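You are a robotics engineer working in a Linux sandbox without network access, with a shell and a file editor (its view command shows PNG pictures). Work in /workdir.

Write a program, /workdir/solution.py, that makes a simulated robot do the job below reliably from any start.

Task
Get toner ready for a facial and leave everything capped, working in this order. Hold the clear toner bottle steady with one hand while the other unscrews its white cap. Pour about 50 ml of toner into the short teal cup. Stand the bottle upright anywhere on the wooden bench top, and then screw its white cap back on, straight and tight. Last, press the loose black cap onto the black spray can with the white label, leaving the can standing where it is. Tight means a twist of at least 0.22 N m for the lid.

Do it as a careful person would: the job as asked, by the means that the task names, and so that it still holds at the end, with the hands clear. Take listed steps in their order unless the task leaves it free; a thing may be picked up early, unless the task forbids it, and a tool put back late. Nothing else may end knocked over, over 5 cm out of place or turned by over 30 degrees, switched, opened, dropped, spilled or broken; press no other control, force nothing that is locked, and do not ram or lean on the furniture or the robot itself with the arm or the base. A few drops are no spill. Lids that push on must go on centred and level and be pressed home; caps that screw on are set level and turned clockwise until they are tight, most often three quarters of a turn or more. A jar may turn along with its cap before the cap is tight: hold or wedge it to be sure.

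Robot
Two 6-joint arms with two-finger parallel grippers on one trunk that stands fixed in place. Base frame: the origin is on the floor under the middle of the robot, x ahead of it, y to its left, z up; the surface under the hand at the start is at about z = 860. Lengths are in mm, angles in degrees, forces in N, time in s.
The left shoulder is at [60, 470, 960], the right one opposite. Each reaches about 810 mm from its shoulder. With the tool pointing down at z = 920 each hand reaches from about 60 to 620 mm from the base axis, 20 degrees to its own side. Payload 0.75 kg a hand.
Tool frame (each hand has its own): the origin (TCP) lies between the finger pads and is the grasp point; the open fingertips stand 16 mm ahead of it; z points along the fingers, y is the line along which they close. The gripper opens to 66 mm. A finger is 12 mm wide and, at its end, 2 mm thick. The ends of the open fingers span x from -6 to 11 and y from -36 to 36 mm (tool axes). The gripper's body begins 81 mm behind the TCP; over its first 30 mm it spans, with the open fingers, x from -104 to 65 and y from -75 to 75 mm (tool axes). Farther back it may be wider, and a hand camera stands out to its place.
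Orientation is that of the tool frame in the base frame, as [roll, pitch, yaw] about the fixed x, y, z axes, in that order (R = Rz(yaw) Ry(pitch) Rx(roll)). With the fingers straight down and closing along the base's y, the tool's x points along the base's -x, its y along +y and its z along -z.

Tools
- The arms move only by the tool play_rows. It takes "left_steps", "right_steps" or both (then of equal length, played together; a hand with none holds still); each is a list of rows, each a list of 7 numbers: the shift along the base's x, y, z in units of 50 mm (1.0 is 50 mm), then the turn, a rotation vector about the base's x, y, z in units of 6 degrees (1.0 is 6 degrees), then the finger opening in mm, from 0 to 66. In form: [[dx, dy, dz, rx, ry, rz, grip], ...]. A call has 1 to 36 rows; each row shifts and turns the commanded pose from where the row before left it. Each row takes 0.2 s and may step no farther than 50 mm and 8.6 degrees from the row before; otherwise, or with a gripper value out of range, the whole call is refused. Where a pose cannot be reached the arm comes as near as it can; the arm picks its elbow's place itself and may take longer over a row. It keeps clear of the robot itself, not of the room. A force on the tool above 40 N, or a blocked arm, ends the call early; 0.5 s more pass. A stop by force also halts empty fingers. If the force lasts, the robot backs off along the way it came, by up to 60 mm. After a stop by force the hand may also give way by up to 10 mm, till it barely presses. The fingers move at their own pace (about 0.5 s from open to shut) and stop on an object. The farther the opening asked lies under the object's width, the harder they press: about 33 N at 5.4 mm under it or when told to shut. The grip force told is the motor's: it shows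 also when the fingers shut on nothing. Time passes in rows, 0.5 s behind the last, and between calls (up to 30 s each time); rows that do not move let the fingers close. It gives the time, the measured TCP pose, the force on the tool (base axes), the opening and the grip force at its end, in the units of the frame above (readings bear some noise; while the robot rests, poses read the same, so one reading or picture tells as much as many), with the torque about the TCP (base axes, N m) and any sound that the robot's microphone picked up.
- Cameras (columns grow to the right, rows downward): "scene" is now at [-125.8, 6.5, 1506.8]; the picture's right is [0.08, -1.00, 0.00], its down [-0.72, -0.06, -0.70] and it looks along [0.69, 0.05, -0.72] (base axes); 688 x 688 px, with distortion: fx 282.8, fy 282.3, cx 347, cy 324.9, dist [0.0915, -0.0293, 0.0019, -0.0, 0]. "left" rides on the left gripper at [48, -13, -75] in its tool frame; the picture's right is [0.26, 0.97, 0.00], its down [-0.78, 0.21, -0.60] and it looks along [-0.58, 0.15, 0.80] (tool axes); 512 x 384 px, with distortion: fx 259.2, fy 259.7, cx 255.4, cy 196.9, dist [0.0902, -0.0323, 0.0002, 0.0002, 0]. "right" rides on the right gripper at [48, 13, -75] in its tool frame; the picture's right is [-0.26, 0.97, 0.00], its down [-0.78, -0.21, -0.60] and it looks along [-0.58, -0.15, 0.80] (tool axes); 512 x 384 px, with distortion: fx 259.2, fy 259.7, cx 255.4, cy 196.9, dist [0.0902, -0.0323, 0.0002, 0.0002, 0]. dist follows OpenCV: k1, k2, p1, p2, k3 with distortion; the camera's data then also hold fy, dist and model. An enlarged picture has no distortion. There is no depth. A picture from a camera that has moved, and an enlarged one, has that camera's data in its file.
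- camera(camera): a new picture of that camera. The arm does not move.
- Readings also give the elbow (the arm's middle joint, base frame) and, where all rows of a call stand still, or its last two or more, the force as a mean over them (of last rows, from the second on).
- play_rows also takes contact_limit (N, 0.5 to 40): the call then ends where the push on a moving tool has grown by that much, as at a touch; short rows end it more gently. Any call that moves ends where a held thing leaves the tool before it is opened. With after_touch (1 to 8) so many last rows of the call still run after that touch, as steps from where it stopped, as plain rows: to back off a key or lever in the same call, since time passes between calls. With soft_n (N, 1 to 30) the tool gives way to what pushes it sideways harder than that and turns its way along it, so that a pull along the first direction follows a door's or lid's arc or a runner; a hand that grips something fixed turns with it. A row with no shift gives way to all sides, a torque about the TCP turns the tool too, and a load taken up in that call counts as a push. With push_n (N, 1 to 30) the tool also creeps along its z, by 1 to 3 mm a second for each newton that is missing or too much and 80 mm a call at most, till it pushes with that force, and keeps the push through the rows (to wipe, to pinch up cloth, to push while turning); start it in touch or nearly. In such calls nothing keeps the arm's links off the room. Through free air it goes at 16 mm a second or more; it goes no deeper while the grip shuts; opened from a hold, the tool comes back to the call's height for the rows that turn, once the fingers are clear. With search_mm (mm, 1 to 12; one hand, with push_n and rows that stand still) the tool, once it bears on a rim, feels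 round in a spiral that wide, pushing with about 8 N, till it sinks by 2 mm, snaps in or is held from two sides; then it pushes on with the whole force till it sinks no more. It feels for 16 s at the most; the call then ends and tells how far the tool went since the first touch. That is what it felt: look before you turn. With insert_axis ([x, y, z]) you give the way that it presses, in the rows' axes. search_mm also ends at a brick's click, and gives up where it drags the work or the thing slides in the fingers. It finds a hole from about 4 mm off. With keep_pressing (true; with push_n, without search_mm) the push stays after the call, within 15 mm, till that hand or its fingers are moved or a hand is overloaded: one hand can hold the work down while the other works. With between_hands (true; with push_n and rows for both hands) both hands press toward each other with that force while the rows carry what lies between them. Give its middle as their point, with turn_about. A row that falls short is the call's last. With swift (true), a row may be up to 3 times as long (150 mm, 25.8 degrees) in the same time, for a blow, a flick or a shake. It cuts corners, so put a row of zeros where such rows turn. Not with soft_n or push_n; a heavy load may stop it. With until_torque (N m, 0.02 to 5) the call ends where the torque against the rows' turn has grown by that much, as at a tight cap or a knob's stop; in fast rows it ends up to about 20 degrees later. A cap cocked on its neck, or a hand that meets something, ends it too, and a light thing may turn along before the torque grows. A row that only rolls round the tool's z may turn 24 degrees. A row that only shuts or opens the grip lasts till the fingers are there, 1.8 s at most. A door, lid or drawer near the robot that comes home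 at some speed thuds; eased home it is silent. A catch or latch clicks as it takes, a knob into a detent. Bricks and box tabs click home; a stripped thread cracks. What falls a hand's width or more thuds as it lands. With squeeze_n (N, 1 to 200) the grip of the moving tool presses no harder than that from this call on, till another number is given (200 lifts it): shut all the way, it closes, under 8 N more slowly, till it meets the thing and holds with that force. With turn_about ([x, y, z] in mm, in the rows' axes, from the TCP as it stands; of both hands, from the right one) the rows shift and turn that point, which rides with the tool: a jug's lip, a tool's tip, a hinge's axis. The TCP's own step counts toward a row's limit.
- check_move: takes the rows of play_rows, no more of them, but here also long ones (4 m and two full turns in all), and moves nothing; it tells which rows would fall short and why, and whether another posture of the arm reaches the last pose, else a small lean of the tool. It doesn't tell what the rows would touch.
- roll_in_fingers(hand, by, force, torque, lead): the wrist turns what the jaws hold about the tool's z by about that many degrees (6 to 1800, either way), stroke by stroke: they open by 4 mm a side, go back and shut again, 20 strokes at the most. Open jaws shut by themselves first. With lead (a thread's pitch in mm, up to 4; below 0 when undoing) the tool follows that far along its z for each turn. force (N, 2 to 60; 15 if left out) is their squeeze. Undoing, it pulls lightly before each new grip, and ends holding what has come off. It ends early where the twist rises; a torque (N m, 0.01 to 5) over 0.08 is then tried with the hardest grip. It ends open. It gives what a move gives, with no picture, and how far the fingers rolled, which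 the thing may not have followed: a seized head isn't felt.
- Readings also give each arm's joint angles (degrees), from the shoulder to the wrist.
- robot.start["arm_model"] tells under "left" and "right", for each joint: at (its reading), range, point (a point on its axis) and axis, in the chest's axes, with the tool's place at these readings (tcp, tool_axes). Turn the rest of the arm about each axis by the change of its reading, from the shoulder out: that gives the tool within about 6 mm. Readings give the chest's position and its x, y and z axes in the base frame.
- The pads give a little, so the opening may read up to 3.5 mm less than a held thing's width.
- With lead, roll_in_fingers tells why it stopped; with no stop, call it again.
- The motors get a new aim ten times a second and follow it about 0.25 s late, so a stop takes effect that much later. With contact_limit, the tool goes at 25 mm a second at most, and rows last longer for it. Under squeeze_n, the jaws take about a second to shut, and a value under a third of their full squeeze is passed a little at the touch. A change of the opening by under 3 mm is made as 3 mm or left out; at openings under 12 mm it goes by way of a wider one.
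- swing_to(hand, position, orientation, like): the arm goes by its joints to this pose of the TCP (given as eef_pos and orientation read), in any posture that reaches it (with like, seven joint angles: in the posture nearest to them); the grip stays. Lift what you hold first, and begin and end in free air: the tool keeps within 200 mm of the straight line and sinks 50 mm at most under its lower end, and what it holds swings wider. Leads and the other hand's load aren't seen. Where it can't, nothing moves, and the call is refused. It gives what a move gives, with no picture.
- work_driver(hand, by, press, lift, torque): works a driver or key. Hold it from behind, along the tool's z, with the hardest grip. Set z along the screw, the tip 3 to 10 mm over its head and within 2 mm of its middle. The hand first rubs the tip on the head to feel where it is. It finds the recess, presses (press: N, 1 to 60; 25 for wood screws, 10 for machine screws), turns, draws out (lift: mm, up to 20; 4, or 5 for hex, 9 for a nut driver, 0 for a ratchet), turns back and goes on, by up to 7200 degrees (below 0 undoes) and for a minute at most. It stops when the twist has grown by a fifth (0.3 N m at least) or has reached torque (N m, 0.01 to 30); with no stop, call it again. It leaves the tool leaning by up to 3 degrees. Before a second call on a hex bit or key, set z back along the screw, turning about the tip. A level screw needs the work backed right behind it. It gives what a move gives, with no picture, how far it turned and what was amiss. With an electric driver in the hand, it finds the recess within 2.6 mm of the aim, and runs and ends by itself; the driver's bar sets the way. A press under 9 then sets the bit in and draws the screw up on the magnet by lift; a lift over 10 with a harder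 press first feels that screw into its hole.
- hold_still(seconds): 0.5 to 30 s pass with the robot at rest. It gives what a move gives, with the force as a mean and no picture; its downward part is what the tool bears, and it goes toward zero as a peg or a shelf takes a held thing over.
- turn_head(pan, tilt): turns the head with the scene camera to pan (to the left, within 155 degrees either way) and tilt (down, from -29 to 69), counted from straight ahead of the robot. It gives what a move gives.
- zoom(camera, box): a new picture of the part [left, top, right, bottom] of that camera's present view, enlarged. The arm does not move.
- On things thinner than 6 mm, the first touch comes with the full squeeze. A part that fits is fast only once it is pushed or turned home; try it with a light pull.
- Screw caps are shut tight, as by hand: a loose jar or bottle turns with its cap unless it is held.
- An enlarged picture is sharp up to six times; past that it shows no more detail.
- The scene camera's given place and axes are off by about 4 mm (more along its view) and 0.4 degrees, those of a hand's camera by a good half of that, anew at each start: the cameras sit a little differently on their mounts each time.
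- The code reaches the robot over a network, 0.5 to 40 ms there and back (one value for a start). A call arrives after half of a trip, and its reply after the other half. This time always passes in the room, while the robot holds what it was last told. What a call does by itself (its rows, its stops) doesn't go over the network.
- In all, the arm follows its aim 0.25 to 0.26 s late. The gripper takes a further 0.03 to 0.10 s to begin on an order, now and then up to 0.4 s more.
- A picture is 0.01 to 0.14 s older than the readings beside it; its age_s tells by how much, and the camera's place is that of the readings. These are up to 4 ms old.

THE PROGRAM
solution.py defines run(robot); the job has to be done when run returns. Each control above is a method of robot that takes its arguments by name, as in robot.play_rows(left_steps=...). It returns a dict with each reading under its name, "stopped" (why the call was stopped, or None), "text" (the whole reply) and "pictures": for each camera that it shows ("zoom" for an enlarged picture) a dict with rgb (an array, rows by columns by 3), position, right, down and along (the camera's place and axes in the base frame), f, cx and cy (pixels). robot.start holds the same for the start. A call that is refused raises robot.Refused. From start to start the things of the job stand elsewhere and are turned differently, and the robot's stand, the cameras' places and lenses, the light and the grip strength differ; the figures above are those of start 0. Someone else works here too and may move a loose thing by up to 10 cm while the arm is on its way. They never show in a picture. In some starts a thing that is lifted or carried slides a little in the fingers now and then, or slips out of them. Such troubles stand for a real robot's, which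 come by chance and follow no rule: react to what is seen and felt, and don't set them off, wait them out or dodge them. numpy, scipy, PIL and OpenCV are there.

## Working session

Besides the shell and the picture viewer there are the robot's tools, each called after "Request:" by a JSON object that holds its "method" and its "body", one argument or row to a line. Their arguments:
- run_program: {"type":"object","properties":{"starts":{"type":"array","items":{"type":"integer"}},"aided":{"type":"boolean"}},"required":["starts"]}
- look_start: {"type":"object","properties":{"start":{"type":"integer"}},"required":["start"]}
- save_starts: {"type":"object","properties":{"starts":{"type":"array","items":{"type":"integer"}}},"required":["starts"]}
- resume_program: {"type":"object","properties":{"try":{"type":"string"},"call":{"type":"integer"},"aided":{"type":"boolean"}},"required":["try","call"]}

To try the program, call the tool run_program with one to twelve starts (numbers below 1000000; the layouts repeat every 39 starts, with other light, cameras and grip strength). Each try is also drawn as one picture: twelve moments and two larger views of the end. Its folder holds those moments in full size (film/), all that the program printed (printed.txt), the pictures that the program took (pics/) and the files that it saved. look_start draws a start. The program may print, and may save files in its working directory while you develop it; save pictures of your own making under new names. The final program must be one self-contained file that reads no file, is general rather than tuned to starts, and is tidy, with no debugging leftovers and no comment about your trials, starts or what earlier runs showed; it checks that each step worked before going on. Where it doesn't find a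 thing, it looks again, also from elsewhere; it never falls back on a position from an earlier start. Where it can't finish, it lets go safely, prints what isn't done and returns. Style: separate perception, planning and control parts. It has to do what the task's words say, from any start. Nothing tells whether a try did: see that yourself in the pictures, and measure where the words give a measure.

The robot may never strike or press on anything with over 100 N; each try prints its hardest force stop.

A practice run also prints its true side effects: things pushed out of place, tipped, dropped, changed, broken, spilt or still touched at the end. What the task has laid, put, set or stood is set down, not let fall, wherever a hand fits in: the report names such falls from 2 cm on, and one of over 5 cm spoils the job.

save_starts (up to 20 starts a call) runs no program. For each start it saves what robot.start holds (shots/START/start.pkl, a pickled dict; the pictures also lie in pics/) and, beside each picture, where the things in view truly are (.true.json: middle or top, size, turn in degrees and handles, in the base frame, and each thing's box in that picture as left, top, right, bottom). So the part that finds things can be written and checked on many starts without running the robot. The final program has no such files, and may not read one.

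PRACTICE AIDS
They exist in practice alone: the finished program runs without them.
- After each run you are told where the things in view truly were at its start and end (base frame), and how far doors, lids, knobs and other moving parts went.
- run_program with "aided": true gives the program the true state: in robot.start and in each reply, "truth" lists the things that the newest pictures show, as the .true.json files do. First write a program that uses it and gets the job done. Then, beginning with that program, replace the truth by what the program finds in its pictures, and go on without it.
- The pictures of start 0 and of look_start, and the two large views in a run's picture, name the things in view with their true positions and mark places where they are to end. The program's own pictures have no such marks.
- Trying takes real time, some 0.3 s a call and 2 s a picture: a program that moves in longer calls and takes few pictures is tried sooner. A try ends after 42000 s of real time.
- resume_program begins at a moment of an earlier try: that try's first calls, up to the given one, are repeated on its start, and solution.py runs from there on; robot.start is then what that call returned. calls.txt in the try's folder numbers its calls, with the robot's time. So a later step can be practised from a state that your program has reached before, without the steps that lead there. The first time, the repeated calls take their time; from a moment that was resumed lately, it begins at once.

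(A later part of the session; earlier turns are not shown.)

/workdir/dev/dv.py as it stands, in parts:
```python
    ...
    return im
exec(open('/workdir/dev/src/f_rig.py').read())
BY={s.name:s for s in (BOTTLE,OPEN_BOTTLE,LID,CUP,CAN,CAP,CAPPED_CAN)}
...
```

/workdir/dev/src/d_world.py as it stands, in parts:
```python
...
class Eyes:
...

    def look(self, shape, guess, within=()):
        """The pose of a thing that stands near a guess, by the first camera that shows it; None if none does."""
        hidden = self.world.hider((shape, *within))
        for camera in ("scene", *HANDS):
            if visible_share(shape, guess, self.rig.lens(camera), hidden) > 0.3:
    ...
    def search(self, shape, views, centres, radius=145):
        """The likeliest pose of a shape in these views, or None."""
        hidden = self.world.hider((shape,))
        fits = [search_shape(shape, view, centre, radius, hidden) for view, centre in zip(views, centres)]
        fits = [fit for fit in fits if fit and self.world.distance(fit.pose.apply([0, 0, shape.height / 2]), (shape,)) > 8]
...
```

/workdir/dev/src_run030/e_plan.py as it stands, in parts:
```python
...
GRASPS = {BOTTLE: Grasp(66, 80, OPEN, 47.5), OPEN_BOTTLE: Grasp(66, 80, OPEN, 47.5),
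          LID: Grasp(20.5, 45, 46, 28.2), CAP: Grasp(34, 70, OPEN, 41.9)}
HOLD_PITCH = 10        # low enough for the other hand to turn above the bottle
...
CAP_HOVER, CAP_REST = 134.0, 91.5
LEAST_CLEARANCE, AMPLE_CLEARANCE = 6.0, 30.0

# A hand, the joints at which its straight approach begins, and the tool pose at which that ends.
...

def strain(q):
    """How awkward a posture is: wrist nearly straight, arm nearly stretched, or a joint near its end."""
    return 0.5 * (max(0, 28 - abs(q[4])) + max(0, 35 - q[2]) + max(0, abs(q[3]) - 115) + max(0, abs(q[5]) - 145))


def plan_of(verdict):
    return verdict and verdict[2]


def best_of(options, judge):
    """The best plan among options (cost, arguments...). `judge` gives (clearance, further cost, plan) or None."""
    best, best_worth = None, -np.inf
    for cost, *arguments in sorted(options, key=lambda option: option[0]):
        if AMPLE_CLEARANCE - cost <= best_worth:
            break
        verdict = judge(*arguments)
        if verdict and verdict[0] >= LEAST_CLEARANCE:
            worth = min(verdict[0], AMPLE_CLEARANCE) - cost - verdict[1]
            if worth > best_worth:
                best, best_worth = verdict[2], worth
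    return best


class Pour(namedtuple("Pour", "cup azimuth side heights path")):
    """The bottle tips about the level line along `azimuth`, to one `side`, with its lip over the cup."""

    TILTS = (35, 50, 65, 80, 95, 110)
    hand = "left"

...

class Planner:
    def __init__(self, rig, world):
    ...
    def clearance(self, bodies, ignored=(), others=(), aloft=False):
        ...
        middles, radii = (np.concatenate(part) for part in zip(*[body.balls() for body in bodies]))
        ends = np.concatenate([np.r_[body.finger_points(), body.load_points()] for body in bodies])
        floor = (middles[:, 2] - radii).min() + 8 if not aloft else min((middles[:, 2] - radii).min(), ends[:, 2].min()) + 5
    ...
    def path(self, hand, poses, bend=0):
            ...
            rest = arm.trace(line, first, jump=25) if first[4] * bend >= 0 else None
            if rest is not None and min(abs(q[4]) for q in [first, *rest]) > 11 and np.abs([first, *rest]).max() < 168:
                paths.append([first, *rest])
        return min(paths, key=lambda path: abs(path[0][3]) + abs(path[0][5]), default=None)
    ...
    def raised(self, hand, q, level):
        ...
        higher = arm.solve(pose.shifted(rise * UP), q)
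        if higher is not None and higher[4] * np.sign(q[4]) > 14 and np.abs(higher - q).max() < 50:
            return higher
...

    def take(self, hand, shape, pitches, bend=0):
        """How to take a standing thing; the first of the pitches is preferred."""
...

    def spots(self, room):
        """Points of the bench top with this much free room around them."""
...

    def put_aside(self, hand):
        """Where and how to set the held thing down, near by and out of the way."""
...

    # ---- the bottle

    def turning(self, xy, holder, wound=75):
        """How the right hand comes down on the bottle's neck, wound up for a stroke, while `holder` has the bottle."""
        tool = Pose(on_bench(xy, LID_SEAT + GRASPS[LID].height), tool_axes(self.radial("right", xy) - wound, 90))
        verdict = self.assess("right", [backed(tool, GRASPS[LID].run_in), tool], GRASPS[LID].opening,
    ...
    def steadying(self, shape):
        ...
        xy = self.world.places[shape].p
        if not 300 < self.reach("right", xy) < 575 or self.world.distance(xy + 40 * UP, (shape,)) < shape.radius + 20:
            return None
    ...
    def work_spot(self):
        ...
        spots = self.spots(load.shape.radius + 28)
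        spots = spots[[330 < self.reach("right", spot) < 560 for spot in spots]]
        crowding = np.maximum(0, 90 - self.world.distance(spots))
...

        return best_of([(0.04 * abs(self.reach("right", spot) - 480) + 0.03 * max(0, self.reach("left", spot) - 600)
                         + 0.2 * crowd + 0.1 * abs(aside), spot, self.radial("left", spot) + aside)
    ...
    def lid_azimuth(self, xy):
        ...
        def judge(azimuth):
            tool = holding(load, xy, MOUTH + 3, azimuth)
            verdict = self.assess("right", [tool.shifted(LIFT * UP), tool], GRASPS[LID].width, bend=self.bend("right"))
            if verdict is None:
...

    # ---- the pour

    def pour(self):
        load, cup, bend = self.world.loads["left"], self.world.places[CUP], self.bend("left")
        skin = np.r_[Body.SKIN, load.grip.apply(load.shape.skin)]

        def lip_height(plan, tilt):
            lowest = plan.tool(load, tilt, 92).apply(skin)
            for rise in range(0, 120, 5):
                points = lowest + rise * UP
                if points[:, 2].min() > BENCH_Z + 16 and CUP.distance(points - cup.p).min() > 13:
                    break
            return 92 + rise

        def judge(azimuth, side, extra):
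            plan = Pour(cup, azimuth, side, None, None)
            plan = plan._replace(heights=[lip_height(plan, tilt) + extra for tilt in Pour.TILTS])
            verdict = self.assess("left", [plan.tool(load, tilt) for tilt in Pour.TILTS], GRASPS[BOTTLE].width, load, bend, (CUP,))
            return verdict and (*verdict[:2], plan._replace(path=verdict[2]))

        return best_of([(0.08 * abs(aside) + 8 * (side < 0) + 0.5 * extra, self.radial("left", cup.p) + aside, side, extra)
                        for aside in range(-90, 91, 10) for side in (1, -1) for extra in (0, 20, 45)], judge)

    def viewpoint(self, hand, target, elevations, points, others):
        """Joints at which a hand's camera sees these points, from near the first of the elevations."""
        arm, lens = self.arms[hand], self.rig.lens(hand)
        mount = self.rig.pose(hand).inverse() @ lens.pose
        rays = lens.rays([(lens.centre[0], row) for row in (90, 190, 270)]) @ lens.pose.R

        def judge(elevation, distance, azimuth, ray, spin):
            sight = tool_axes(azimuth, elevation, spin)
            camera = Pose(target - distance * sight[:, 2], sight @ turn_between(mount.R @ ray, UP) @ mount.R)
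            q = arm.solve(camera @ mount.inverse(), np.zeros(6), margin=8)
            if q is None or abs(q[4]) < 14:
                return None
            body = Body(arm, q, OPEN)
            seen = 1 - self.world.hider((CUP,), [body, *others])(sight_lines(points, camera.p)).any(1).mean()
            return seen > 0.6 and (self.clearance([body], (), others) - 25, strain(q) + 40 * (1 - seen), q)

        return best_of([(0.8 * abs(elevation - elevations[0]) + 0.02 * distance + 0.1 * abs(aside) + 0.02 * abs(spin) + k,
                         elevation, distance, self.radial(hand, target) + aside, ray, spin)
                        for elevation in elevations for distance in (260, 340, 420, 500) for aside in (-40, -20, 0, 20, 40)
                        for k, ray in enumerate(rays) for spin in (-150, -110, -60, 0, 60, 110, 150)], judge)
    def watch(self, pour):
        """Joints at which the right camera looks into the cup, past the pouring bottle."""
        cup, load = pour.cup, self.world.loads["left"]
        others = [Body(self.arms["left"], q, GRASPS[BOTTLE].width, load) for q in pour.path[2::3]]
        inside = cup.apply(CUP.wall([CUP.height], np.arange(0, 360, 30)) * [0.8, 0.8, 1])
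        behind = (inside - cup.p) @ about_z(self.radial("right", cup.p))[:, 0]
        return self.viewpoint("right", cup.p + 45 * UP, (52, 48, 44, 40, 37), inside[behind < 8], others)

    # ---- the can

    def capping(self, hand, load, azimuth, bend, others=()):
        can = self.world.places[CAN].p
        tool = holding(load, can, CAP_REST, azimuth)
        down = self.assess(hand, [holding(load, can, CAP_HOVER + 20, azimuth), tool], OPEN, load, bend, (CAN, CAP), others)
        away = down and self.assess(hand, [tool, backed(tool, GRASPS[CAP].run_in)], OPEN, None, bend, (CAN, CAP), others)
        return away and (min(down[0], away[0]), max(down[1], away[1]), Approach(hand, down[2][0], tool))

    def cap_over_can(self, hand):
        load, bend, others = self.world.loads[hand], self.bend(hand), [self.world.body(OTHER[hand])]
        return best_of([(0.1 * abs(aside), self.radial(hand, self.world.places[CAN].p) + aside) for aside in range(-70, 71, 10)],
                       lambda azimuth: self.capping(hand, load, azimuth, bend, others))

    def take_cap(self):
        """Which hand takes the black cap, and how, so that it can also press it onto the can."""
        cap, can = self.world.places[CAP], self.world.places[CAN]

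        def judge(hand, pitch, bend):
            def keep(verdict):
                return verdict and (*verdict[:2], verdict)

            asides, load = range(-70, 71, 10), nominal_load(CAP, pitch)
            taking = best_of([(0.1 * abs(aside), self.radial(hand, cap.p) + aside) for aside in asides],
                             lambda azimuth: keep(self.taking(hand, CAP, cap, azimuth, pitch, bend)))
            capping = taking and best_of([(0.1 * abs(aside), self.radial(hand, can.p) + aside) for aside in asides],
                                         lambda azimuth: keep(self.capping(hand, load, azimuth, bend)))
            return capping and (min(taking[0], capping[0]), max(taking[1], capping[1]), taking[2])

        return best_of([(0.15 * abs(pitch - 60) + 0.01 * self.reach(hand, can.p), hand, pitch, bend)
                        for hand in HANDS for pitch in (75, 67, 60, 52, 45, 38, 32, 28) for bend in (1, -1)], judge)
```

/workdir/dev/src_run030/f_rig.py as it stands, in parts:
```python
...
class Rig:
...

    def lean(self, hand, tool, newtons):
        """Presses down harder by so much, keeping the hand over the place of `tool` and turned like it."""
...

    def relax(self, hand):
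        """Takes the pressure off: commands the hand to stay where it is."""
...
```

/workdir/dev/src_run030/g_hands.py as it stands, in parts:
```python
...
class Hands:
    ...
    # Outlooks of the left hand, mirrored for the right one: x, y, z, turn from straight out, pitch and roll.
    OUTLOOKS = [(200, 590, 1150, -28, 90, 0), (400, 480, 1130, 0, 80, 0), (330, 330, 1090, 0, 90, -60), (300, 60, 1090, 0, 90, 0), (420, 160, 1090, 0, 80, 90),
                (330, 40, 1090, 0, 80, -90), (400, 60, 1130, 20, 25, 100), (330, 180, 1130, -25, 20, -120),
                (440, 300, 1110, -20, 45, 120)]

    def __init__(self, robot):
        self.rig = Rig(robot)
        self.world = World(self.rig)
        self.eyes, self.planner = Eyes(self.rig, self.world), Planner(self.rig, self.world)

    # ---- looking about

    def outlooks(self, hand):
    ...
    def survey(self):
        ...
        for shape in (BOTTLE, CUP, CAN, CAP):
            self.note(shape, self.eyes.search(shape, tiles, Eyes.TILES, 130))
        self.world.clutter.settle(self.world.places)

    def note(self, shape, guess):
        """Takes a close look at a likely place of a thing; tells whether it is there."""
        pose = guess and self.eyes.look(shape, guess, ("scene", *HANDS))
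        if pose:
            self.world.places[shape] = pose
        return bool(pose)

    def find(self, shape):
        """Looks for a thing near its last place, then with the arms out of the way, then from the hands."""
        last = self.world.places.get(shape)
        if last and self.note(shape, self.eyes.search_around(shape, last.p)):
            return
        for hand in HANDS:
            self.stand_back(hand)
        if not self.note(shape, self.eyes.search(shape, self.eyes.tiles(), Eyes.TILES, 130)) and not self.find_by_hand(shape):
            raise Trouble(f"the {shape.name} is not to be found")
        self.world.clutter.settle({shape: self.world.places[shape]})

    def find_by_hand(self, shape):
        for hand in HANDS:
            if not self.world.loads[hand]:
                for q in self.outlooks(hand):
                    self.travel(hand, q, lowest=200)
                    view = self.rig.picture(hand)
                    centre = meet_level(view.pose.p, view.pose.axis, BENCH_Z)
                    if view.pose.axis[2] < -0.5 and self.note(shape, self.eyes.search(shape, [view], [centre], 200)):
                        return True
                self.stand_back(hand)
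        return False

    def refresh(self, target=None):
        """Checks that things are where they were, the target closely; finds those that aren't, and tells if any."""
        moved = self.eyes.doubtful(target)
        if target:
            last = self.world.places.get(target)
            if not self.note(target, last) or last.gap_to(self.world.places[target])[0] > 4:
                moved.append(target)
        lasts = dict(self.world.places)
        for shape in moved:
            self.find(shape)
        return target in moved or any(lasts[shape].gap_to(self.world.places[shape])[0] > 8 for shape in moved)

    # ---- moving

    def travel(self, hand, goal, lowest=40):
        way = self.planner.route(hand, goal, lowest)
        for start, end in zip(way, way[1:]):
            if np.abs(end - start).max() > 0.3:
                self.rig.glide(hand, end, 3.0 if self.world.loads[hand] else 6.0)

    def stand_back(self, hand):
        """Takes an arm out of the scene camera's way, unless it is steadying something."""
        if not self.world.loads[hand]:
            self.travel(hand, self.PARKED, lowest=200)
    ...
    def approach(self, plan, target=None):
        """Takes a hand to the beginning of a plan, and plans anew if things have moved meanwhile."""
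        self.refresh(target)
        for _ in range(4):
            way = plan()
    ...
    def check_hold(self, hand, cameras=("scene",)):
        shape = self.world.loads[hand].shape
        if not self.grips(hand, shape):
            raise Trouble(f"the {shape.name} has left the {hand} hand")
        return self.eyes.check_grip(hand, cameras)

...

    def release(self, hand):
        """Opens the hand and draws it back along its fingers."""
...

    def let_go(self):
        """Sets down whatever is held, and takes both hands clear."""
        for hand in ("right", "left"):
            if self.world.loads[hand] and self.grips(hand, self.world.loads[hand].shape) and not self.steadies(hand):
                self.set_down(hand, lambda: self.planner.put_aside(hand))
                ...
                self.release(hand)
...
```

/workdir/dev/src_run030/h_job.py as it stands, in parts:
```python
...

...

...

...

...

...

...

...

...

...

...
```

```bash
cd /workdir/dev; cat > ed.py <<'EOF'
def sub(f,a,b):
    f='/workdir/dev/src/'+f; s=open(f).read(); assert s.count(a)==1,(f,a[:70],s.count(a)); open(f,'w').write(s.replace(a,b))
def between(f,a,b,new):
    """replace from the start of a up to (not including) b; b=None: to the end"""
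    f='/workdir/dev/src/'+f; s=open(f).read(); assert s.count(a)==1,(f,a[:70],s.count(a)); i=s.index(a); j=s.index(b,i+1) if b else len(s); open(f,'w').write(s[:i]+new+s[j:])
EOF
python3 - <<'EOF'
from ed import *
sub('d_world.py','def look(self, shape, guess, within=()):','def look(self, shape, guess):')
sub('d_world.py','''        hidden = self.world.hider((shape, *within))
        for camera in ("scene", *HANDS):''','''        hidden = self.world.hider((shape,))
        for camera in ("scene", *HANDS):''')
f='e_plan.py'
sub(f,"CAP: Grasp(34, 70, OPEN, 41.9)}","CAP: Grasp(34, 70, 58, 41.9)}")
sub(f,'''LEAST_CLEARANCE, AMPLE_CLEARANCE = 6.0, 30.0
''','''FINGERTIP = np.array([6.0, 0.0, 16.0])  # where the shut fingers touch what lies under them
LEAST_CLEARANCE, AMPLE_CLEARANCE = 6.0, 30.0
LEAST_ELBOW = 42       # in a straighter arm the joints' friction reads as a force near the robot's limit
''')
sub(f,"max(0, 35 - q[2])","max(0, 60 - q[2])")
between(f,'class Pour(','class Planner:','''class Pour:
    """The bottle tips about the level line along `azimuth`, to one `side`, while its lip comes over the cup."""

    TILTS = (0, 18, 35, 50, 65, 80, 95, 110)
    SHORT = (80, 48, 8, 8, 8, 8, 8, 8)  # how far the lip is short of the cup's middle at each tilt
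    hand = "left"

    def __init__(self, load, cup, azimuth, side, extra):
        self.cup, self.azimuth, self.side, self.extra = cup, azimuth, side, extra
        self.path = None
        self.fit_to(load)

    @property
    def joints(self):
        return self.path[0]

    def fit_to(self, load):
        """Sets the lip's height at each tilt so that hand and bottle, held like this, clear cup and bench."""
        self.load, self.heights = load, []
        skin = np.r_[Body.SKIN, Body.tips(GRASPS[BOTTLE].width, load)]
        for tilt in self.TILTS:
            lowest = self.tool(tilt, 92).apply(skin)
            rise = max(0, BENCH_Z + 16 - lowest[:, 2].min())
            while rise < 120 and CUP.distance(lowest + rise * UP - self.cup.p).min() < 12:
                rise += 4
            self.heights.append(92 + rise + self.extra)

    def tool(self, tilt, height=None):
        height = np.interp(tilt, self.TILTS, self.heights) if height is None else height
        along = about_z(self.azimuth)[:, 0]
        forward = self.side * np.cross(along, UP)
        lip = self.cup.p - np.interp(tilt, self.TILTS, self.SHORT) * forward + height * UP
        upright = holding(self.load, lip - 11 * forward, height - MOUTH, self.azimuth)
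        return upright.turned(turn(self.side * tilt * along), lip)


''')
sub(f,"np.concatenate([np.r_[body.finger_points(), body.load_points()] for body in bodies])","np.concatenate([body.tool.apply(Body.tips(body.width, body.load)) for body in bodies])")
sub(f,'''            if rest is not None and min(abs(q[4]) for q in [first, *rest]) > 11 and np.abs([first, *rest]).max() < 168:
                paths.append([first, *rest])''','''            if rest is not None and all(abs(q[4]) > 11 and q[2] > LEAST_ELBOW and np.abs(q).max() < 168 for q in [first, *rest]):
                paths.append([first, *rest])''')
sub(f,"if higher is not None and higher[4] * np.sign(q[4]) > 14 and np.abs(higher - q).max() < 50:",
      "if higher is not None and higher[4] * np.sign(q[4]) > 14 and higher[2] > LEAST_ELBOW + 4 and np.abs(higher - q).max() < 50:")
between(f,"    def take(self, hand, shape, pitches, bend=0):","    def spots(self",'''    def takings(self, hand, shape, pitch, bend=0, others=()):
        """The verdict on the best way to take a standing thing at this pitch."""
        place, widest = self.world.places[shape], 170 if pitch > 65 else 80
        return best_verdict([(0.1 * abs(aside), self.radial(hand, place.p) + aside) for aside in range(-widest, widest + 1, 10)],
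                            lambda azimuth: self.taking(hand, shape, place, azimuth, pitch, bend, others))

    def take(self, hand, shape, pitches):
        """How to take a standing thing; the first of the pitches is preferred."""
        others = [self.world.body(OTHER[hand])]
        return best_of([(0.6 * abs(pitch - pitches[0]), pitch) for pitch in pitches],
                       lambda pitch: self.takings(hand, shape, pitch, 0, others))

''')
between(f,"def plan_of(verdict):","class Pour:",'''def plan_of(verdict):
    return verdict and verdict[2]


def best_verdict(options, judge):
    """The best among options (cost, arguments...). `judge` gives a verdict (clearance, further cost, plan) or None."""
    best, best_worth = None, -np.inf
    for cost, *arguments in sorted(options, key=lambda option: option[0]):
        if AMPLE_CLEARANCE - cost <= best_worth:
            break
        verdict = judge(*arguments)
        if verdict and verdict[0] >= LEAST_CLEARANCE:
            worth = min(verdict[0], AMPLE_CLEARANCE) - cost - verdict[1]
            if worth > best_worth:
                best, best_worth = (verdict[0], cost + verdict[1], verdict[2]), worth
    return best


def best_of(options, judge):
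    return plan_of(best_verdict(options, judge))


''')
between(f,"    def put_aside(self, hand):","    # ---- the bottle",'''    def put_aside(self, hand, near=None):
        """Where and how to set the held thing down, out of the way and near a point or else near by."""
        load, near = self.world.loads[hand], self.rig.pose(hand).p if near is None else near
        others, bend = [self.world.body(OTHER[hand])], self.bend(hand)
        spots = self.spots(load.shape.radius + 30)
        crowding = np.maximum(0, 110 - np.minimum(self.world.distance(spots), others[0].distance(spots + 50 * UP)))
        return best_of([(0.05 * np.linalg.norm((spot - near)[:2]) + 0.3 * crowd + 0.1 * abs(aside), spot, self.radial(hand, spot) + aside)
                        for spot, crowd in zip(spots, crowding) for aside in (-40, -20, 0, 20, 40)],
                       lambda spot, azimuth: self.setting(hand, load, spot, azimuth, bend, others))

''')
sub(f,'''if not 300 < self.reach("right", xy) < 575 or''','''if not 300 < self.reach("right", xy) < 500 or''')
sub(f,'''spots[[330 < self.reach("right", spot) < 560 for spot in spots]]''','''spots[[330 < self.reach("right", spot) < 490 for spot in spots]]''')
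sub(f,'''abs(self.reach("right", spot) - 480) + 0.03 * max(0, self.reach("left", spot) - 600)''','''abs(self.reach("right", spot) - 460) + 0.03 * max(0, self.reach("left", spot) - 650)''')
sub(f,'''verdict = self.assess("right", [tool.shifted(LIFT * UP), tool], GRASPS[LID].width, bend=self.bend("right"))''','''verdict = self.assess("right", [tool.shifted(22 * UP), tool], GRASPS[LID].width, bend=self.bend("right"))''')
between(f,"    def pour(self):","    def viewpoint(",'''    def pour(self):
        load, cup, bend = self.world.loads["left"], self.world.places[CUP], self.bend("left")

        def judge(azimuth, side, extra):
            plan = Pour(load, cup, azimuth, side, extra)
            verdict = self.assess("left", [plan.tool(tilt) for tilt in Pour.TILTS], GRASPS[BOTTLE].width, load, bend, (CUP,))
            plan.path = plan_of(verdict)
            return verdict and (*verdict[:2], plan)

        return best_of([(0.08 * abs(aside) + 8 * (side < 0) + 0.5 * extra, self.radial("left", cup.p) + aside, side, extra)
                        for aside in range(-90, 91, 10) for side in (1, -1) for extra in (0, 20, 45)], judge)

''')
sub(f,"for row in (90, 190, 270)]","for row in (90, 190, 270, 330)]")
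sub(f,"if q is None or abs(q[4]) < 14:","if q is None or abs(q[4]) < 14 or q[2] < LEAST_ELBOW + 4:")
sub(f,"for distance in (260, 340, 420, 500) for","for distance in range(260, 661, 80) for")
sub(f,"[(0.8 * abs(elevation - elevations[0])","[(1.5 * abs(elevation - elevations[0])")
sub(f,"cup, load = pour.cup, self.world.loads[\"left\"]\n        others = [Body(self.arms[\"left\"], q, GRASPS[BOTTLE].width, load) for q in pour.path[2::3]]","cup = pour.cup\n        others = [Body(self.arms[\"left\"], q, GRASPS[BOTTLE].width, pour.load) for q in pour.path[::3]]")
sub(f,"(52, 48, 44, 40, 37)","(52, 49, 46, 43, 40)")
between(f,"    def capping(self",None,'''    def cappings(self, hand, load, bend, others=()):
        """The verdict on the best way to set the held black cap on the can."""
        can, grasp = self.world.places[CAN].p, GRASPS[CAP]

        def judge(azimuth):
            tool = holding(load, can, CAP_REST, azimuth)
            down = self.assess(hand, [holding(load, can, CAP_HOVER + 10, azimuth), tool], grasp.opening, load, bend, (CAN, CAP), others)
            away = down and self.assess(hand, [tool, backed(tool, grasp.run_in)], grasp.opening, None, bend, (CAN, CAP), others)
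            return away and (min(down[0], away[0]), max(down[1], away[1]), Approach(hand, down[2][0], tool))

        return best_verdict([(0.1 * abs(aside), self.radial(hand, can) + aside) for aside in range(-90, 91, 10)], judge)

    def cap_over_can(self, hand):
        return plan_of(self.cappings(hand, self.world.loads[hand], self.bend(hand), [self.world.body(OTHER[hand])]))

    def take_cap(self, for_can=True):
        """Which hand takes the black cap, and how; `for_can` so that it can also set it on the can."""
        def judge(hand, pitch, bend):
            capping = self.cappings(hand, nominal_load(CAP, pitch), bend) if for_can else (AMPLE_CLEARANCE, 0)
            taking = capping and self.takings(hand, CAP, pitch, bend)
            return taking and (min(taking[0], capping[0]), (taking[1] + capping[1]) / 2, taking[2])

        return best_of([(0.15 * abs(pitch - 60), hand, pitch, bend)
                        for hand in HANDS for pitch in (90, 75, 67, 60, 52, 45, 38, 32, 28) for bend in (1, -1)], judge)

    def pressing(self):
        """Which hand presses the cap home with its shut fingertips, and how."""
        top = self.world.places[CAPPED_CAN].apply([0, 0, CAPPED_CAN.height])

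        def judge(hand, azimuth, pitch):
            axes = tool_axes(azimuth, pitch)
            tool = Pose(top - axes @ FINGERTIP, axes)
            verdict = self.assess(hand, [tool.shifted(LIFT * UP), tool], SHUT, ignored=(CAPPED_CAN,))
            return verdict and (verdict[0], 2 * verdict[1], Approach(hand, verdict[2][0], tool))

        return best_of([(0.2 * (90 - pitch) + 0.3 * abs(aside), hand, self.radial(hand, top) + aside, pitch)
                        for hand in HANDS for pitch in range(25, 91, 5) for aside in (-40, -20, 0, 20, 40)], judge)


''')
f='f_rig.py'
between(f,"    def lean(self","    def relax(",'''    def lean(self, hand, newtons):
        """Presses down harder by so much."""
        arm, (q, lead) = self.arms[hand], self.lead(hand)
        self.play(hand, self.command[hand].line_to(arm.read_pose(q + lead + arm.give(q, -newtons * UP)), 3, 1))

''')
EOF
```

```text
(no output)
```

```bash
cd /workdir/dev; python3 - <<'EOF'
from ed import *
f='g_hands.py'
between(f,"    OUTLOOKS = [","    def __init__",'''    OUTLOOKS = [(200, 590, 1150, -28, 90, 0), (400, 480, 1130, 0, 80, 0), (330, 330, 1090, 0, 90, -60),
                (300, 60, 1090, 0, 90, 0), (420, 160, 1090, 0, 80, 90), (330, 40, 1090, 0, 80, -90),
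                (400, 60, 1130, 20, 25, 100), (330, 180, 1130, -25, 20, -120), (440, 300, 1110, -20, 45, 120)]

''')
sub(f,'''Planner(self.rig, self.world)

''','''Planner(self.rig, self.world)
        self.out_of_sight = set()

''')
sub(f,"self.eyes.search(shape, tiles, Eyes.TILES, 130))\n        self.world.clutter","self.eyes.search(shape, tiles, Eyes.TILES))\n        self.world.clutter")
between(f,"    def note(self","    # ---- moving",'''    def note(self, shape, guess):
        """Takes a close look at a likely place of a thing; tells whether it is there."""
        pose = guess and self.eyes.look(shape, guess)
        if pose:
            self.world.places[shape] = pose
            self.out_of_sight.discard(shape)
        return bool(pose)

    def find(self, shape):
        """Looks for a thing near its last place, then all over with the arms out of the way."""
        last = self.world.places.get(shape)
        if last and self.note(shape, self.eyes.search_around(shape, last.p)):
            return True
        for hand in HANDS:
            self.stand_back(hand)
        return self.note(shape, last) or self.note(shape, self.eyes.search(shape, self.eyes.tiles(), Eyes.TILES))

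    def find_by_hand(self, shape):
        for hand in HANDS:
            if not self.world.loads[hand]:
                for q in self.outlooks(hand):
                    self.travel(hand, q, lowest=200)
                    view = self.rig.picture(hand)
                    centre = meet_level(view.pose.p, view.pose.axis, BENCH_Z)
                    if view.pose.axis[2] < -0.5 and self.note(shape, self.eyes.search(shape, [view], [centre], 200)):
                        self.stand_back(hand)
                        return True
                self.stand_back(hand)
        return False

    def refresh(self, target=None):
        """Checks that things are where they were, the target closely, and finds those that aren't.

        Tells whether any has moved. If none has, the arms end where they began.
        """
        places, lasts = self.world.places, dict(self.world.places)
        joints = {hand: self.rig.joints(hand) for hand in HANDS}
        for shape in self.eyes.doubtful(self.out_of_sight | {target}):
            if not self.find(shape):
                self.out_of_sight.add(shape)
        if target and not (self.note(target, lasts.get(target)) or self.find(target) or self.find_by_hand(target)):
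            raise Trouble(f"the {target.name} is not to be found")
        if target and target not in lasts:
            self.world.clutter.settle({target: places[target]})
            return True
        if any(last.gap_to(places[shape])[0] > (5 if shape is target else 8) for shape, last in lasts.items()):
            return True
        for hand in HANDS:
            self.travel(hand, joints[hand])
        return False

''')
between(f,"    def travel(self","    def stand_back",'''    def travel(self, hand, goal, lowest=40):
        if np.abs(goal - self.rig.joints(hand)).max() < 1.5:
            return
        way = self.planner.route(hand, goal, lowest)
        for start, end in zip(way, way[1:]):
            if np.abs(end - start).max() > 0.3:
                self.rig.glide(hand, end, 3.0 if self.world.loads[hand] or min(start[2], end[2]) < 60 else 6.0)

''')
sub(f,'''        self.refresh(target)
        for _ in range(4):''','''        hidden = target in self.world.places and not self.eyes.shows(target)
        self.refresh(None if hidden else target)
        for _ in range(5):''')
between(f,"    def release(self","    def let_go",'''    def release(self, hand, opening=OPEN):
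        """Opens the hand and draws it back along its fingers."""
        self.world.loads[hand] = None
        self.rig.grip(hand, opening)
        tool, joints = self.rig.pose(hand), self.rig.joints(hand)
        for distance in (80, 60, 45, 25) if tool.axis[2] > -0.95 else (45, 25):
            path = self.rig.arms[hand].trace(tool.line_to(backed(tool, distance)), joints, jump=20)
            if path and path[-1][2] > LEAST_ELBOW - 6:
                return self.rig.move(hand, backed(tool, distance))

    def leave(self, hand):
        """Leaves the held thing where it is, under the hand."""
        shape = self.world.loads[hand].shape
        self.world.places[shape] = standing(self.world.held_pose(hand).p)
        self.release(hand, GRASPS[shape].opening)

''')
sub(f,'''        shape = self.world.loads[hand].shape
        self.release(hand)
        self.refresh(shape)
''','''        shape = self.world.loads[hand].shape
        self.leave(hand)
        self.refresh(shape)
''')
between(f,"    def let_go",None,'''    def let_go(self):
        """Sets down whatever is held, and takes both hands clear."""
        for hand in ("right", "left"):
            load = self.world.loads[hand]
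            if load and self.grips(hand, load.shape) and not self.steadies(hand):
                self.set_down(hand, lambda: self.planner.put_aside(hand))
            elif load:
                self.leave(hand)
            elif self.planner.clearance([self.world.body(hand)], others=[self.world.body(OTHER[hand])]) < 12:
                self.release(hand, max(self.rig.opening[hand], min(self.rig.width(hand) + 18, OPEN)))
            self.stand_back(hand)
            self.rig.grip(hand, OPEN)


''')
f='h_job.py'
sub(f,'''        self.bottle = BOTTLE

''','''        self.bottle, self.poured = BOTTLE, 0.0

''')
between(f,"        shape, planner = self.bottle","    def reach_for_lid",'''        shape, planner = self.bottle, self.planner
        for _ in range(3):
            if not self.world.loads["left"]:
                self.refresh(shape)
                if planner.steadying(shape):
                    self.take(shape, lambda: planner.steadying(shape))
                    self.rig.relax("left")
                    return self.rig.lean("left", 5)
                self.lift(self.take(shape, lambda: planner.take("left", shape, (10, 20, 30, 40))))
            self.set_down("left", planner.work_spot)
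        raise Trouble("the bottle does not stay within the right hand's reach")

    def sight(self, shape, seat):
        """The pose of a part at this height on the steadied bottle, or None if it isn't there."""
        return self.eyes.look_at_part(shape, standing(self.world.held_pose("left").p, seat), (BOTTLE, OPEN_BOTTLE))

''')
between(f,"    # ---- the pour","    # ---- closing the bottle",'''    # ---- the pour

    def aim_pour(self):
        """Brings the bottle beside the cup and the right camera where it looks in; gives the plan of the pour."""
        for _ in range(3):
            plan = self.approach(self.planner.pour, CUP)
            lookout = self.planner.watch(plan)
            if lookout is None:
                raise Trouble("the right camera cannot look into the cup")
            self.travel("right", lookout)
            if not self.refresh(CUP):
                self.watched_cup = plan.cup
                return plan
            self.stand_back("right")
        raise Trouble("the cup keeps moving")

    def tip(self, plan, start, end, rate):
        tilts = np.linspace(start, end, 1 + int(np.ceil(abs(end - start) / rate)))[1:]
        self.rig.follow("left", [plan.tool(tilt) for tilt in tilts])

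    def measure(self, plan):
        """Millilitres in the cup; 0 if the level doesn't show."""
        seen = self.eyes.volume("right", self.watched_cup)
        if seen is None or np.linalg.norm((seen[1].p - plan.cup.p)[:2]) > 12:
            raise Trouble("the cup is no longer under the bottle")
        volume, self.watched_cup = seen
        return volume

    def run_toner(self, plan, tilt):
        """Tips the bottle on from `tilt` for a slow stream, and upright as the cup gets its measure; gives the last tilt."""
        history = []
        try:
            while tilt < Pour.TILTS[-1]:
                volume = self.measure(plan)
                if volume > 0:
                    history.append((self.rig.reading["t"], volume))
                elif history and history[-1][1] > 20:
                    break
                flow = np.polyfit(*np.transpose(history[-3:]), 1)[0] if len(history) > 1 else 3.0 * (volume > self.poured + 2)
                missing = self.WANTED_ML - volume
                if missing < 0.5 + 1.1 * flow:
                    break
                step = np.clip(0.35 * (np.clip(missing / 4, 1.2, 3.0) - flow), -1.0, 1.0)
                self.rig.follow("left", [plan.tool(tilt + step)])
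                tilt += step
            return tilt
        finally:
            if self.grips("left", OPEN_BOTTLE):
                self.tip(plan, tilt, 50, 6)
                self.tip(plan, 50, 0, 4)

    def pour(self):
        if self.poured > self.WANTED_ML - 4:
            return
        if self.world.loads["left"] is None:
            self.take(OPEN_BOTTLE, lambda: self.planner.take("left", OPEN_BOTTLE, (10, 20)))
        self.lift("left")
        plan, tilt = self.aim_pour(), 58
        for _ in range(6):
            volume = self.measure(plan) or self.measure(plan)
            if volume < self.poured - 8:
                raise Trouble("the toner's level is lost from view")
            self.poured = volume
            if volume > self.WANTED_ML - 4:
                return self.stand_back("right")
            for start, end in ((0, 35), (35, tilt)):
                self.check_hold("left", ("scene", "right"))
                plan.fit_to(self.world.loads["left"])
                self.tip(plan, start, end, 3)
            tilt = self.run_toner(plan, tilt) - 5
        raise Trouble("not enough toner comes out of the bottle")

''')
between(f,"    def lid_height","    def recap",'''    def lower_lid(self, neck, azimuth):
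        """Lowers the held cap from just above the neck; tells whether it has slid down over it."""
        rig = self.rig
        for aim, enough in ((MOUTH - 6, MOUTH - 3), (LID_SEAT + 1, LID_SEAT + 7)):
            rig.move("right", self.lid_over(neck, aim, azimuth), mm=2)
            for _ in range(2):
                if self.lid_height() > enough:
                    rig.lean("right", 1.5)
            if self.lid_height() > enough:
                return False
        return True

    def lid_height(self):
        return self.world.held_pose("right").p[2] - BENCH_Z

    def seat_lid(self):
        """Sets the held cap over the neck, by eye, and a little to one side if it lands on the rim."""
        rig, world = self.rig, self.world
        neck = self.sight(COLLAR, COLLAR_SEAT) or world.held_pose("left")
        azimuth = self.approach(lambda: self.planner.lid_azimuth(neck.p)).tool.azimuth
        self.check_hold("right", ("scene", "right"))
        for aside in 1.8 * np.array([(0, 0, 0), (0, 0, 0), (1, 0, 0), (-1, 0, 0), (0, 1, 0), (0, -1, 0)]):
            rig.move("right", self.lid_over(neck, MOUTH + 6, azimuth), mm=5, within=0.8)
            neck = self.sight(COLLAR, COLLAR_SEAT) or neck
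            self.eyes.check_grip("right", spread=(2, 2, 0.5, 1, 1))
            rig.move("right", self.lid_over(neck.shifted(aside), MOUTH + 3, azimuth), mm=3, within=0.5)
            if self.lower_lid(neck.shifted(aside), azimuth):
                return
        raise Trouble("the white cap does not go onto the neck")

    def tighten(self, tool):
        """Turns the cap clockwise until it resists enough or the bottle turns along; gives the angle that took."""
        rig, twists, turned = self.rig, [], 0.0
        for _ in range(6):
            self.close("right", LID)
            end, step = turned + self.STROKE, 6.0
            while turned < end:
                rig.roll("right", -step, rise=-step * self.LEAD, rate=5)
                turned += step
                twists.append(rig.twist("right") - self.WRIST_FRICTION)
                if min(twists[-2:]) > self.TIGHT and len(twists) > 1 or np.sum(np.array(twists[-12:]) > 0.8 * self.TIGHT) > 9:
                    return turned
                step = 12.0 if twists[-1] < 0.05 else 3.0
            self.wind_back(tool)
        raise Trouble("the white cap does not get tight")

''')
between(f,"    def recap","    # ---- the can",'''    def start_lid(self):
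        """Sets the cap on the neck and gives it a first stroke; gives the tool pose for the next one."""
        rig, world = self.rig, self.world
        self.lift(self.take(LID, lambda: self.planner.take("right", LID, (90,))))
        self.seat_lid()
        grip = world.loads["right"].grip
        self.bottle, world.loads = BOTTLE, {"left": Load(BOTTLE, world.loads["left"].grip), "right": None}
        rig.roll("right", -self.STROKE, rise=-self.STROKE * self.LEAD, rate=8, about=grip)
        tool = lid_tool(rig.arms["right"], (rig.pose("right") @ grip).p, -self.STROKE / 2)
        self.wind_back(tool)
        return tool

    def recap(self):
        """Screws the cap on. One that may sit askew, or that binds after too short a turn, is first taken off again."""
        self.uncap()
        self.steady_bottle()
        if self.tighten(self.start_lid()) < self.LEAST_TURN - self.STROKE:
            raise Trouble("the white cap sits askew")
        self.rig.relax("right")
        self.let_go()

''')
sub(f,'''    TIGHT, WRIST_FRICTION''','''    LEAST_TURN = 190.0  # degrees that a straight cap turns at the least before it is tight
    TIGHT, WRIST_FRICTION''')
between(f,"    # ---- the can","    # ---- all of it",'''    # ---- the can

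    def place_cap(self):
        """Sets the black cap loosely on the can, by way of a handier spot if no hand can do it in one go."""
        rig, world, planner = self.rig, self.world, self.planner
        self.refresh(CAN)
        self.refresh(CAP)
        if planner.take_cap() is None:
            hand = self.take(CAP, lambda: planner.take_cap(for_can=False))
            self.lift(hand)
            self.set_down(hand, lambda: planner.put_aside(hand, near=on_bench([380, world.places[CAN].p[1]])))
            self.let_go()
        hand = self.take(CAP, planner.take_cap)
        self.lift(hand)
        azimuth = self.approach(lambda: planner.cap_over_can(hand), CAN).tool.azimuth
        self.check_hold(hand, ("scene", hand))
        can, rig.sounds = world.places[CAN], ""
        rig.move(hand, holding(world.loads[hand], can.p, CAP_HOVER, azimuth), mm=6, within=1.0)
        rig.move(hand, holding(world.loads[hand], can.p, CAP_REST, azimuth), mm=4)
        if world.held_pose(hand).p[2] > BENCH_Z + CAP_REST + 9:
            self.lift(hand, CAP_HOVER - CAP_REST)
            raise Trouble("the black cap does not slide onto the can")
        world.places[CAPPED_CAN] = world.places.pop(CAN)
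        self.release(hand, GRASPS[CAP].opening)
        self.let_go()

    def cap_sits_on_can(self):
        self.refresh(CAPPED_CAN)
        return self.eyes.look_at_part(CAP, self.world.places[CAPPED_CAN].shifted(CAP_REST * UP), (CAPPED_CAN,), (3, 3, 1, 1, 1))

    def press_cap(self):
        """Presses on the cap with shut fingertips till it snaps home."""
        rig = self.rig
        way = self.approach(self.planner.pressing, CAPPED_CAN)
        hand = way.hand
        rig.grip(hand, SHUT)
        rig.move(hand, way.tool.shifted(8 * UP), mm=6, within=1.0)
        try:
            rig.move(hand, way.tool, mm=2)
            for _ in range(24):
                if "snap" in rig.sounds or np.linalg.norm(rig.force(hand)) > 37:
                    break
                rig.lean(hand, 2.5)
            rig.relax(hand)
        finally:
            rig.move(hand, rig.pose(hand).shifted(LIFT * UP), mm=6)
        self.let_go()

    def cap_can(self):
        places = self.world.places
        if CAPPED_CAN not in places:
            self.place_cap()
        if not self.cap_sits_on_can():
            places[CAN] = places.pop(CAPPED_CAN)
            raise Trouble("the black cap has not stayed on the can")
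        if "snap" not in self.rig.sounds:
            self.press_cap()
            if "snap" not in self.rig.sounds or not self.cap_sits_on_can():
                raise Trouble("the black cap has not snapped home")

''')
sub(f,'''            except (Trouble, self.rig.robot.Refused) as trouble:
''','''            except Exception as trouble:
''')
f='e_plan.py'
sub(f,'''def strain(q):''','''def lid_tool(arm, xy, wound):
    """The tool pose around the cap on a standing bottle, with the wrist wound up by so much for a stroke."""
    return Pose(on_bench(xy, LID_SEAT + GRASPS[LID].height), tool_axes(heading(xy[:2] - arm.shoulder[:2]) - wound, 90))


def strain(q):''')
sub(f,'''tool = Pose(on_bench(xy, LID_SEAT + GRASPS[LID].height), tool_axes(self.radial("right", xy) - wound, 90))''','''tool = lid_tool(self.arms["right"], xy, wound)''')
EOF
sed -n 1,75p src/h_job.py
```

```text
# ======================================================================================
# The job
# ======================================================================================

class Job(Hands):
    """The steps of the job. Each can be begun again with everything standing on the bench."""

    WANTED_ML = 50.0
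    STROKE, LEAD = 150.0, 0.012  # degrees that a stroke turns the cap, and mm that it rises for each
    LEAST_TURN = 190.0  # degrees that a straight cap turns at the least before it is tight
    TIGHT, WRIST_FRICTION = 0.28, 0.06  # N m

    def __init__(self, robot):
        super().__init__(robot)
        self.bottle, self.poured = BOTTLE, 0.0

    # ---- the bottle and its cap

    def steady_bottle(self):
        """Has the left hand hold the bottle as it stands where the right hand can work on it."""
        shape, planner = self.bottle, self.planner
        for _ in range(3):
            if not self.world.loads["left"]:
                self.refresh(shape)
                if planner.steadying(shape):
                    self.take(shape, lambda: planner.steadying(shape))
                    self.rig.relax("left")
                    return self.rig.lean("left", 5)
                self.lift(self.take(shape, lambda: planner.take("left", shape, (10, 20, 30, 40))))
            self.set_down("left", planner.work_spot)
        raise Trouble("the bottle does not stay within the right hand's reach")

    def sight(self, shape, seat):
        """The pose of a part at this height on the steadied bottle, or None if it isn't there."""
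        return self.eyes.look_at_part(shape, standing(self.world.held_pose("left").p, seat), (BOTTLE, OPEN_BOTTLE))

    def reach_for_lid(self, wound):
        """Brings the right fingers around the cap on the steadied bottle, the wrist wound up by so much."""
        lid = self.sight(LID, LID_SEAT)
        neck = (lid or self.world.held_pose("left")).p
        way = self.approach(lambda: plan_of(self.planner.turning(neck, self.world.body("left"), wound)))
        self.rig.grip("right", GRASPS[LID].opening)
        self.rig.move("right", way.tool, mm=6, within=0.8)
        return way.tool

    def wind_back(self, tool):
        """Lets go of the cap and turns the wrist back to `tool` for another stroke."""
        rig, joints = self.rig, self.rig.joints("right")
        rig.grip("right", 40)
        rig.roll("right", joints[5] - rig.arms["right"].solve(tool, joints, margin=0.0)[5], rate=22)
        rig.settle("right", tool, 0.8)

    def lid_comes_off(self):
        rig = self.rig
        tools = {hand: rig.pose(hand) for hand in HANDS}
        rig.move("right", tools["right"].shifted(20 * UP), mm=3)
        rises = {hand: rig.pose(hand).p[2] - tools[hand].p[2] for hand in HANDS}
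        if rises["left"] < 4 and rises["right"] > 15 and self.grips("right", LID):
            return True
        rig.move("right", tools["right"], mm=3)
        return False

    def unscrew(self):
        rig, world = self.rig, self.world
        tool = self.reach_for_lid(self.STROKE / 2)
        for stroke in range(8):
            if stroke:
                self.wind_back(tool.shifted(min(stroke, 2) * self.STROKE * self.LEAD * UP))
            self.close("right", LID)
            rig.roll("right", self.STROKE, rise=self.STROKE * self.LEAD)
            if stroke >= 2 and self.lid_comes_off():
                self.bottle = OPEN_BOTTLE
                world.loads = {"left": Load(OPEN_BOTTLE, world.loads["left"].grip), "right": nominal_load(LID, 90)}
                return self.lift("right", 20)
        raise Trouble("the white cap does not come off")
```

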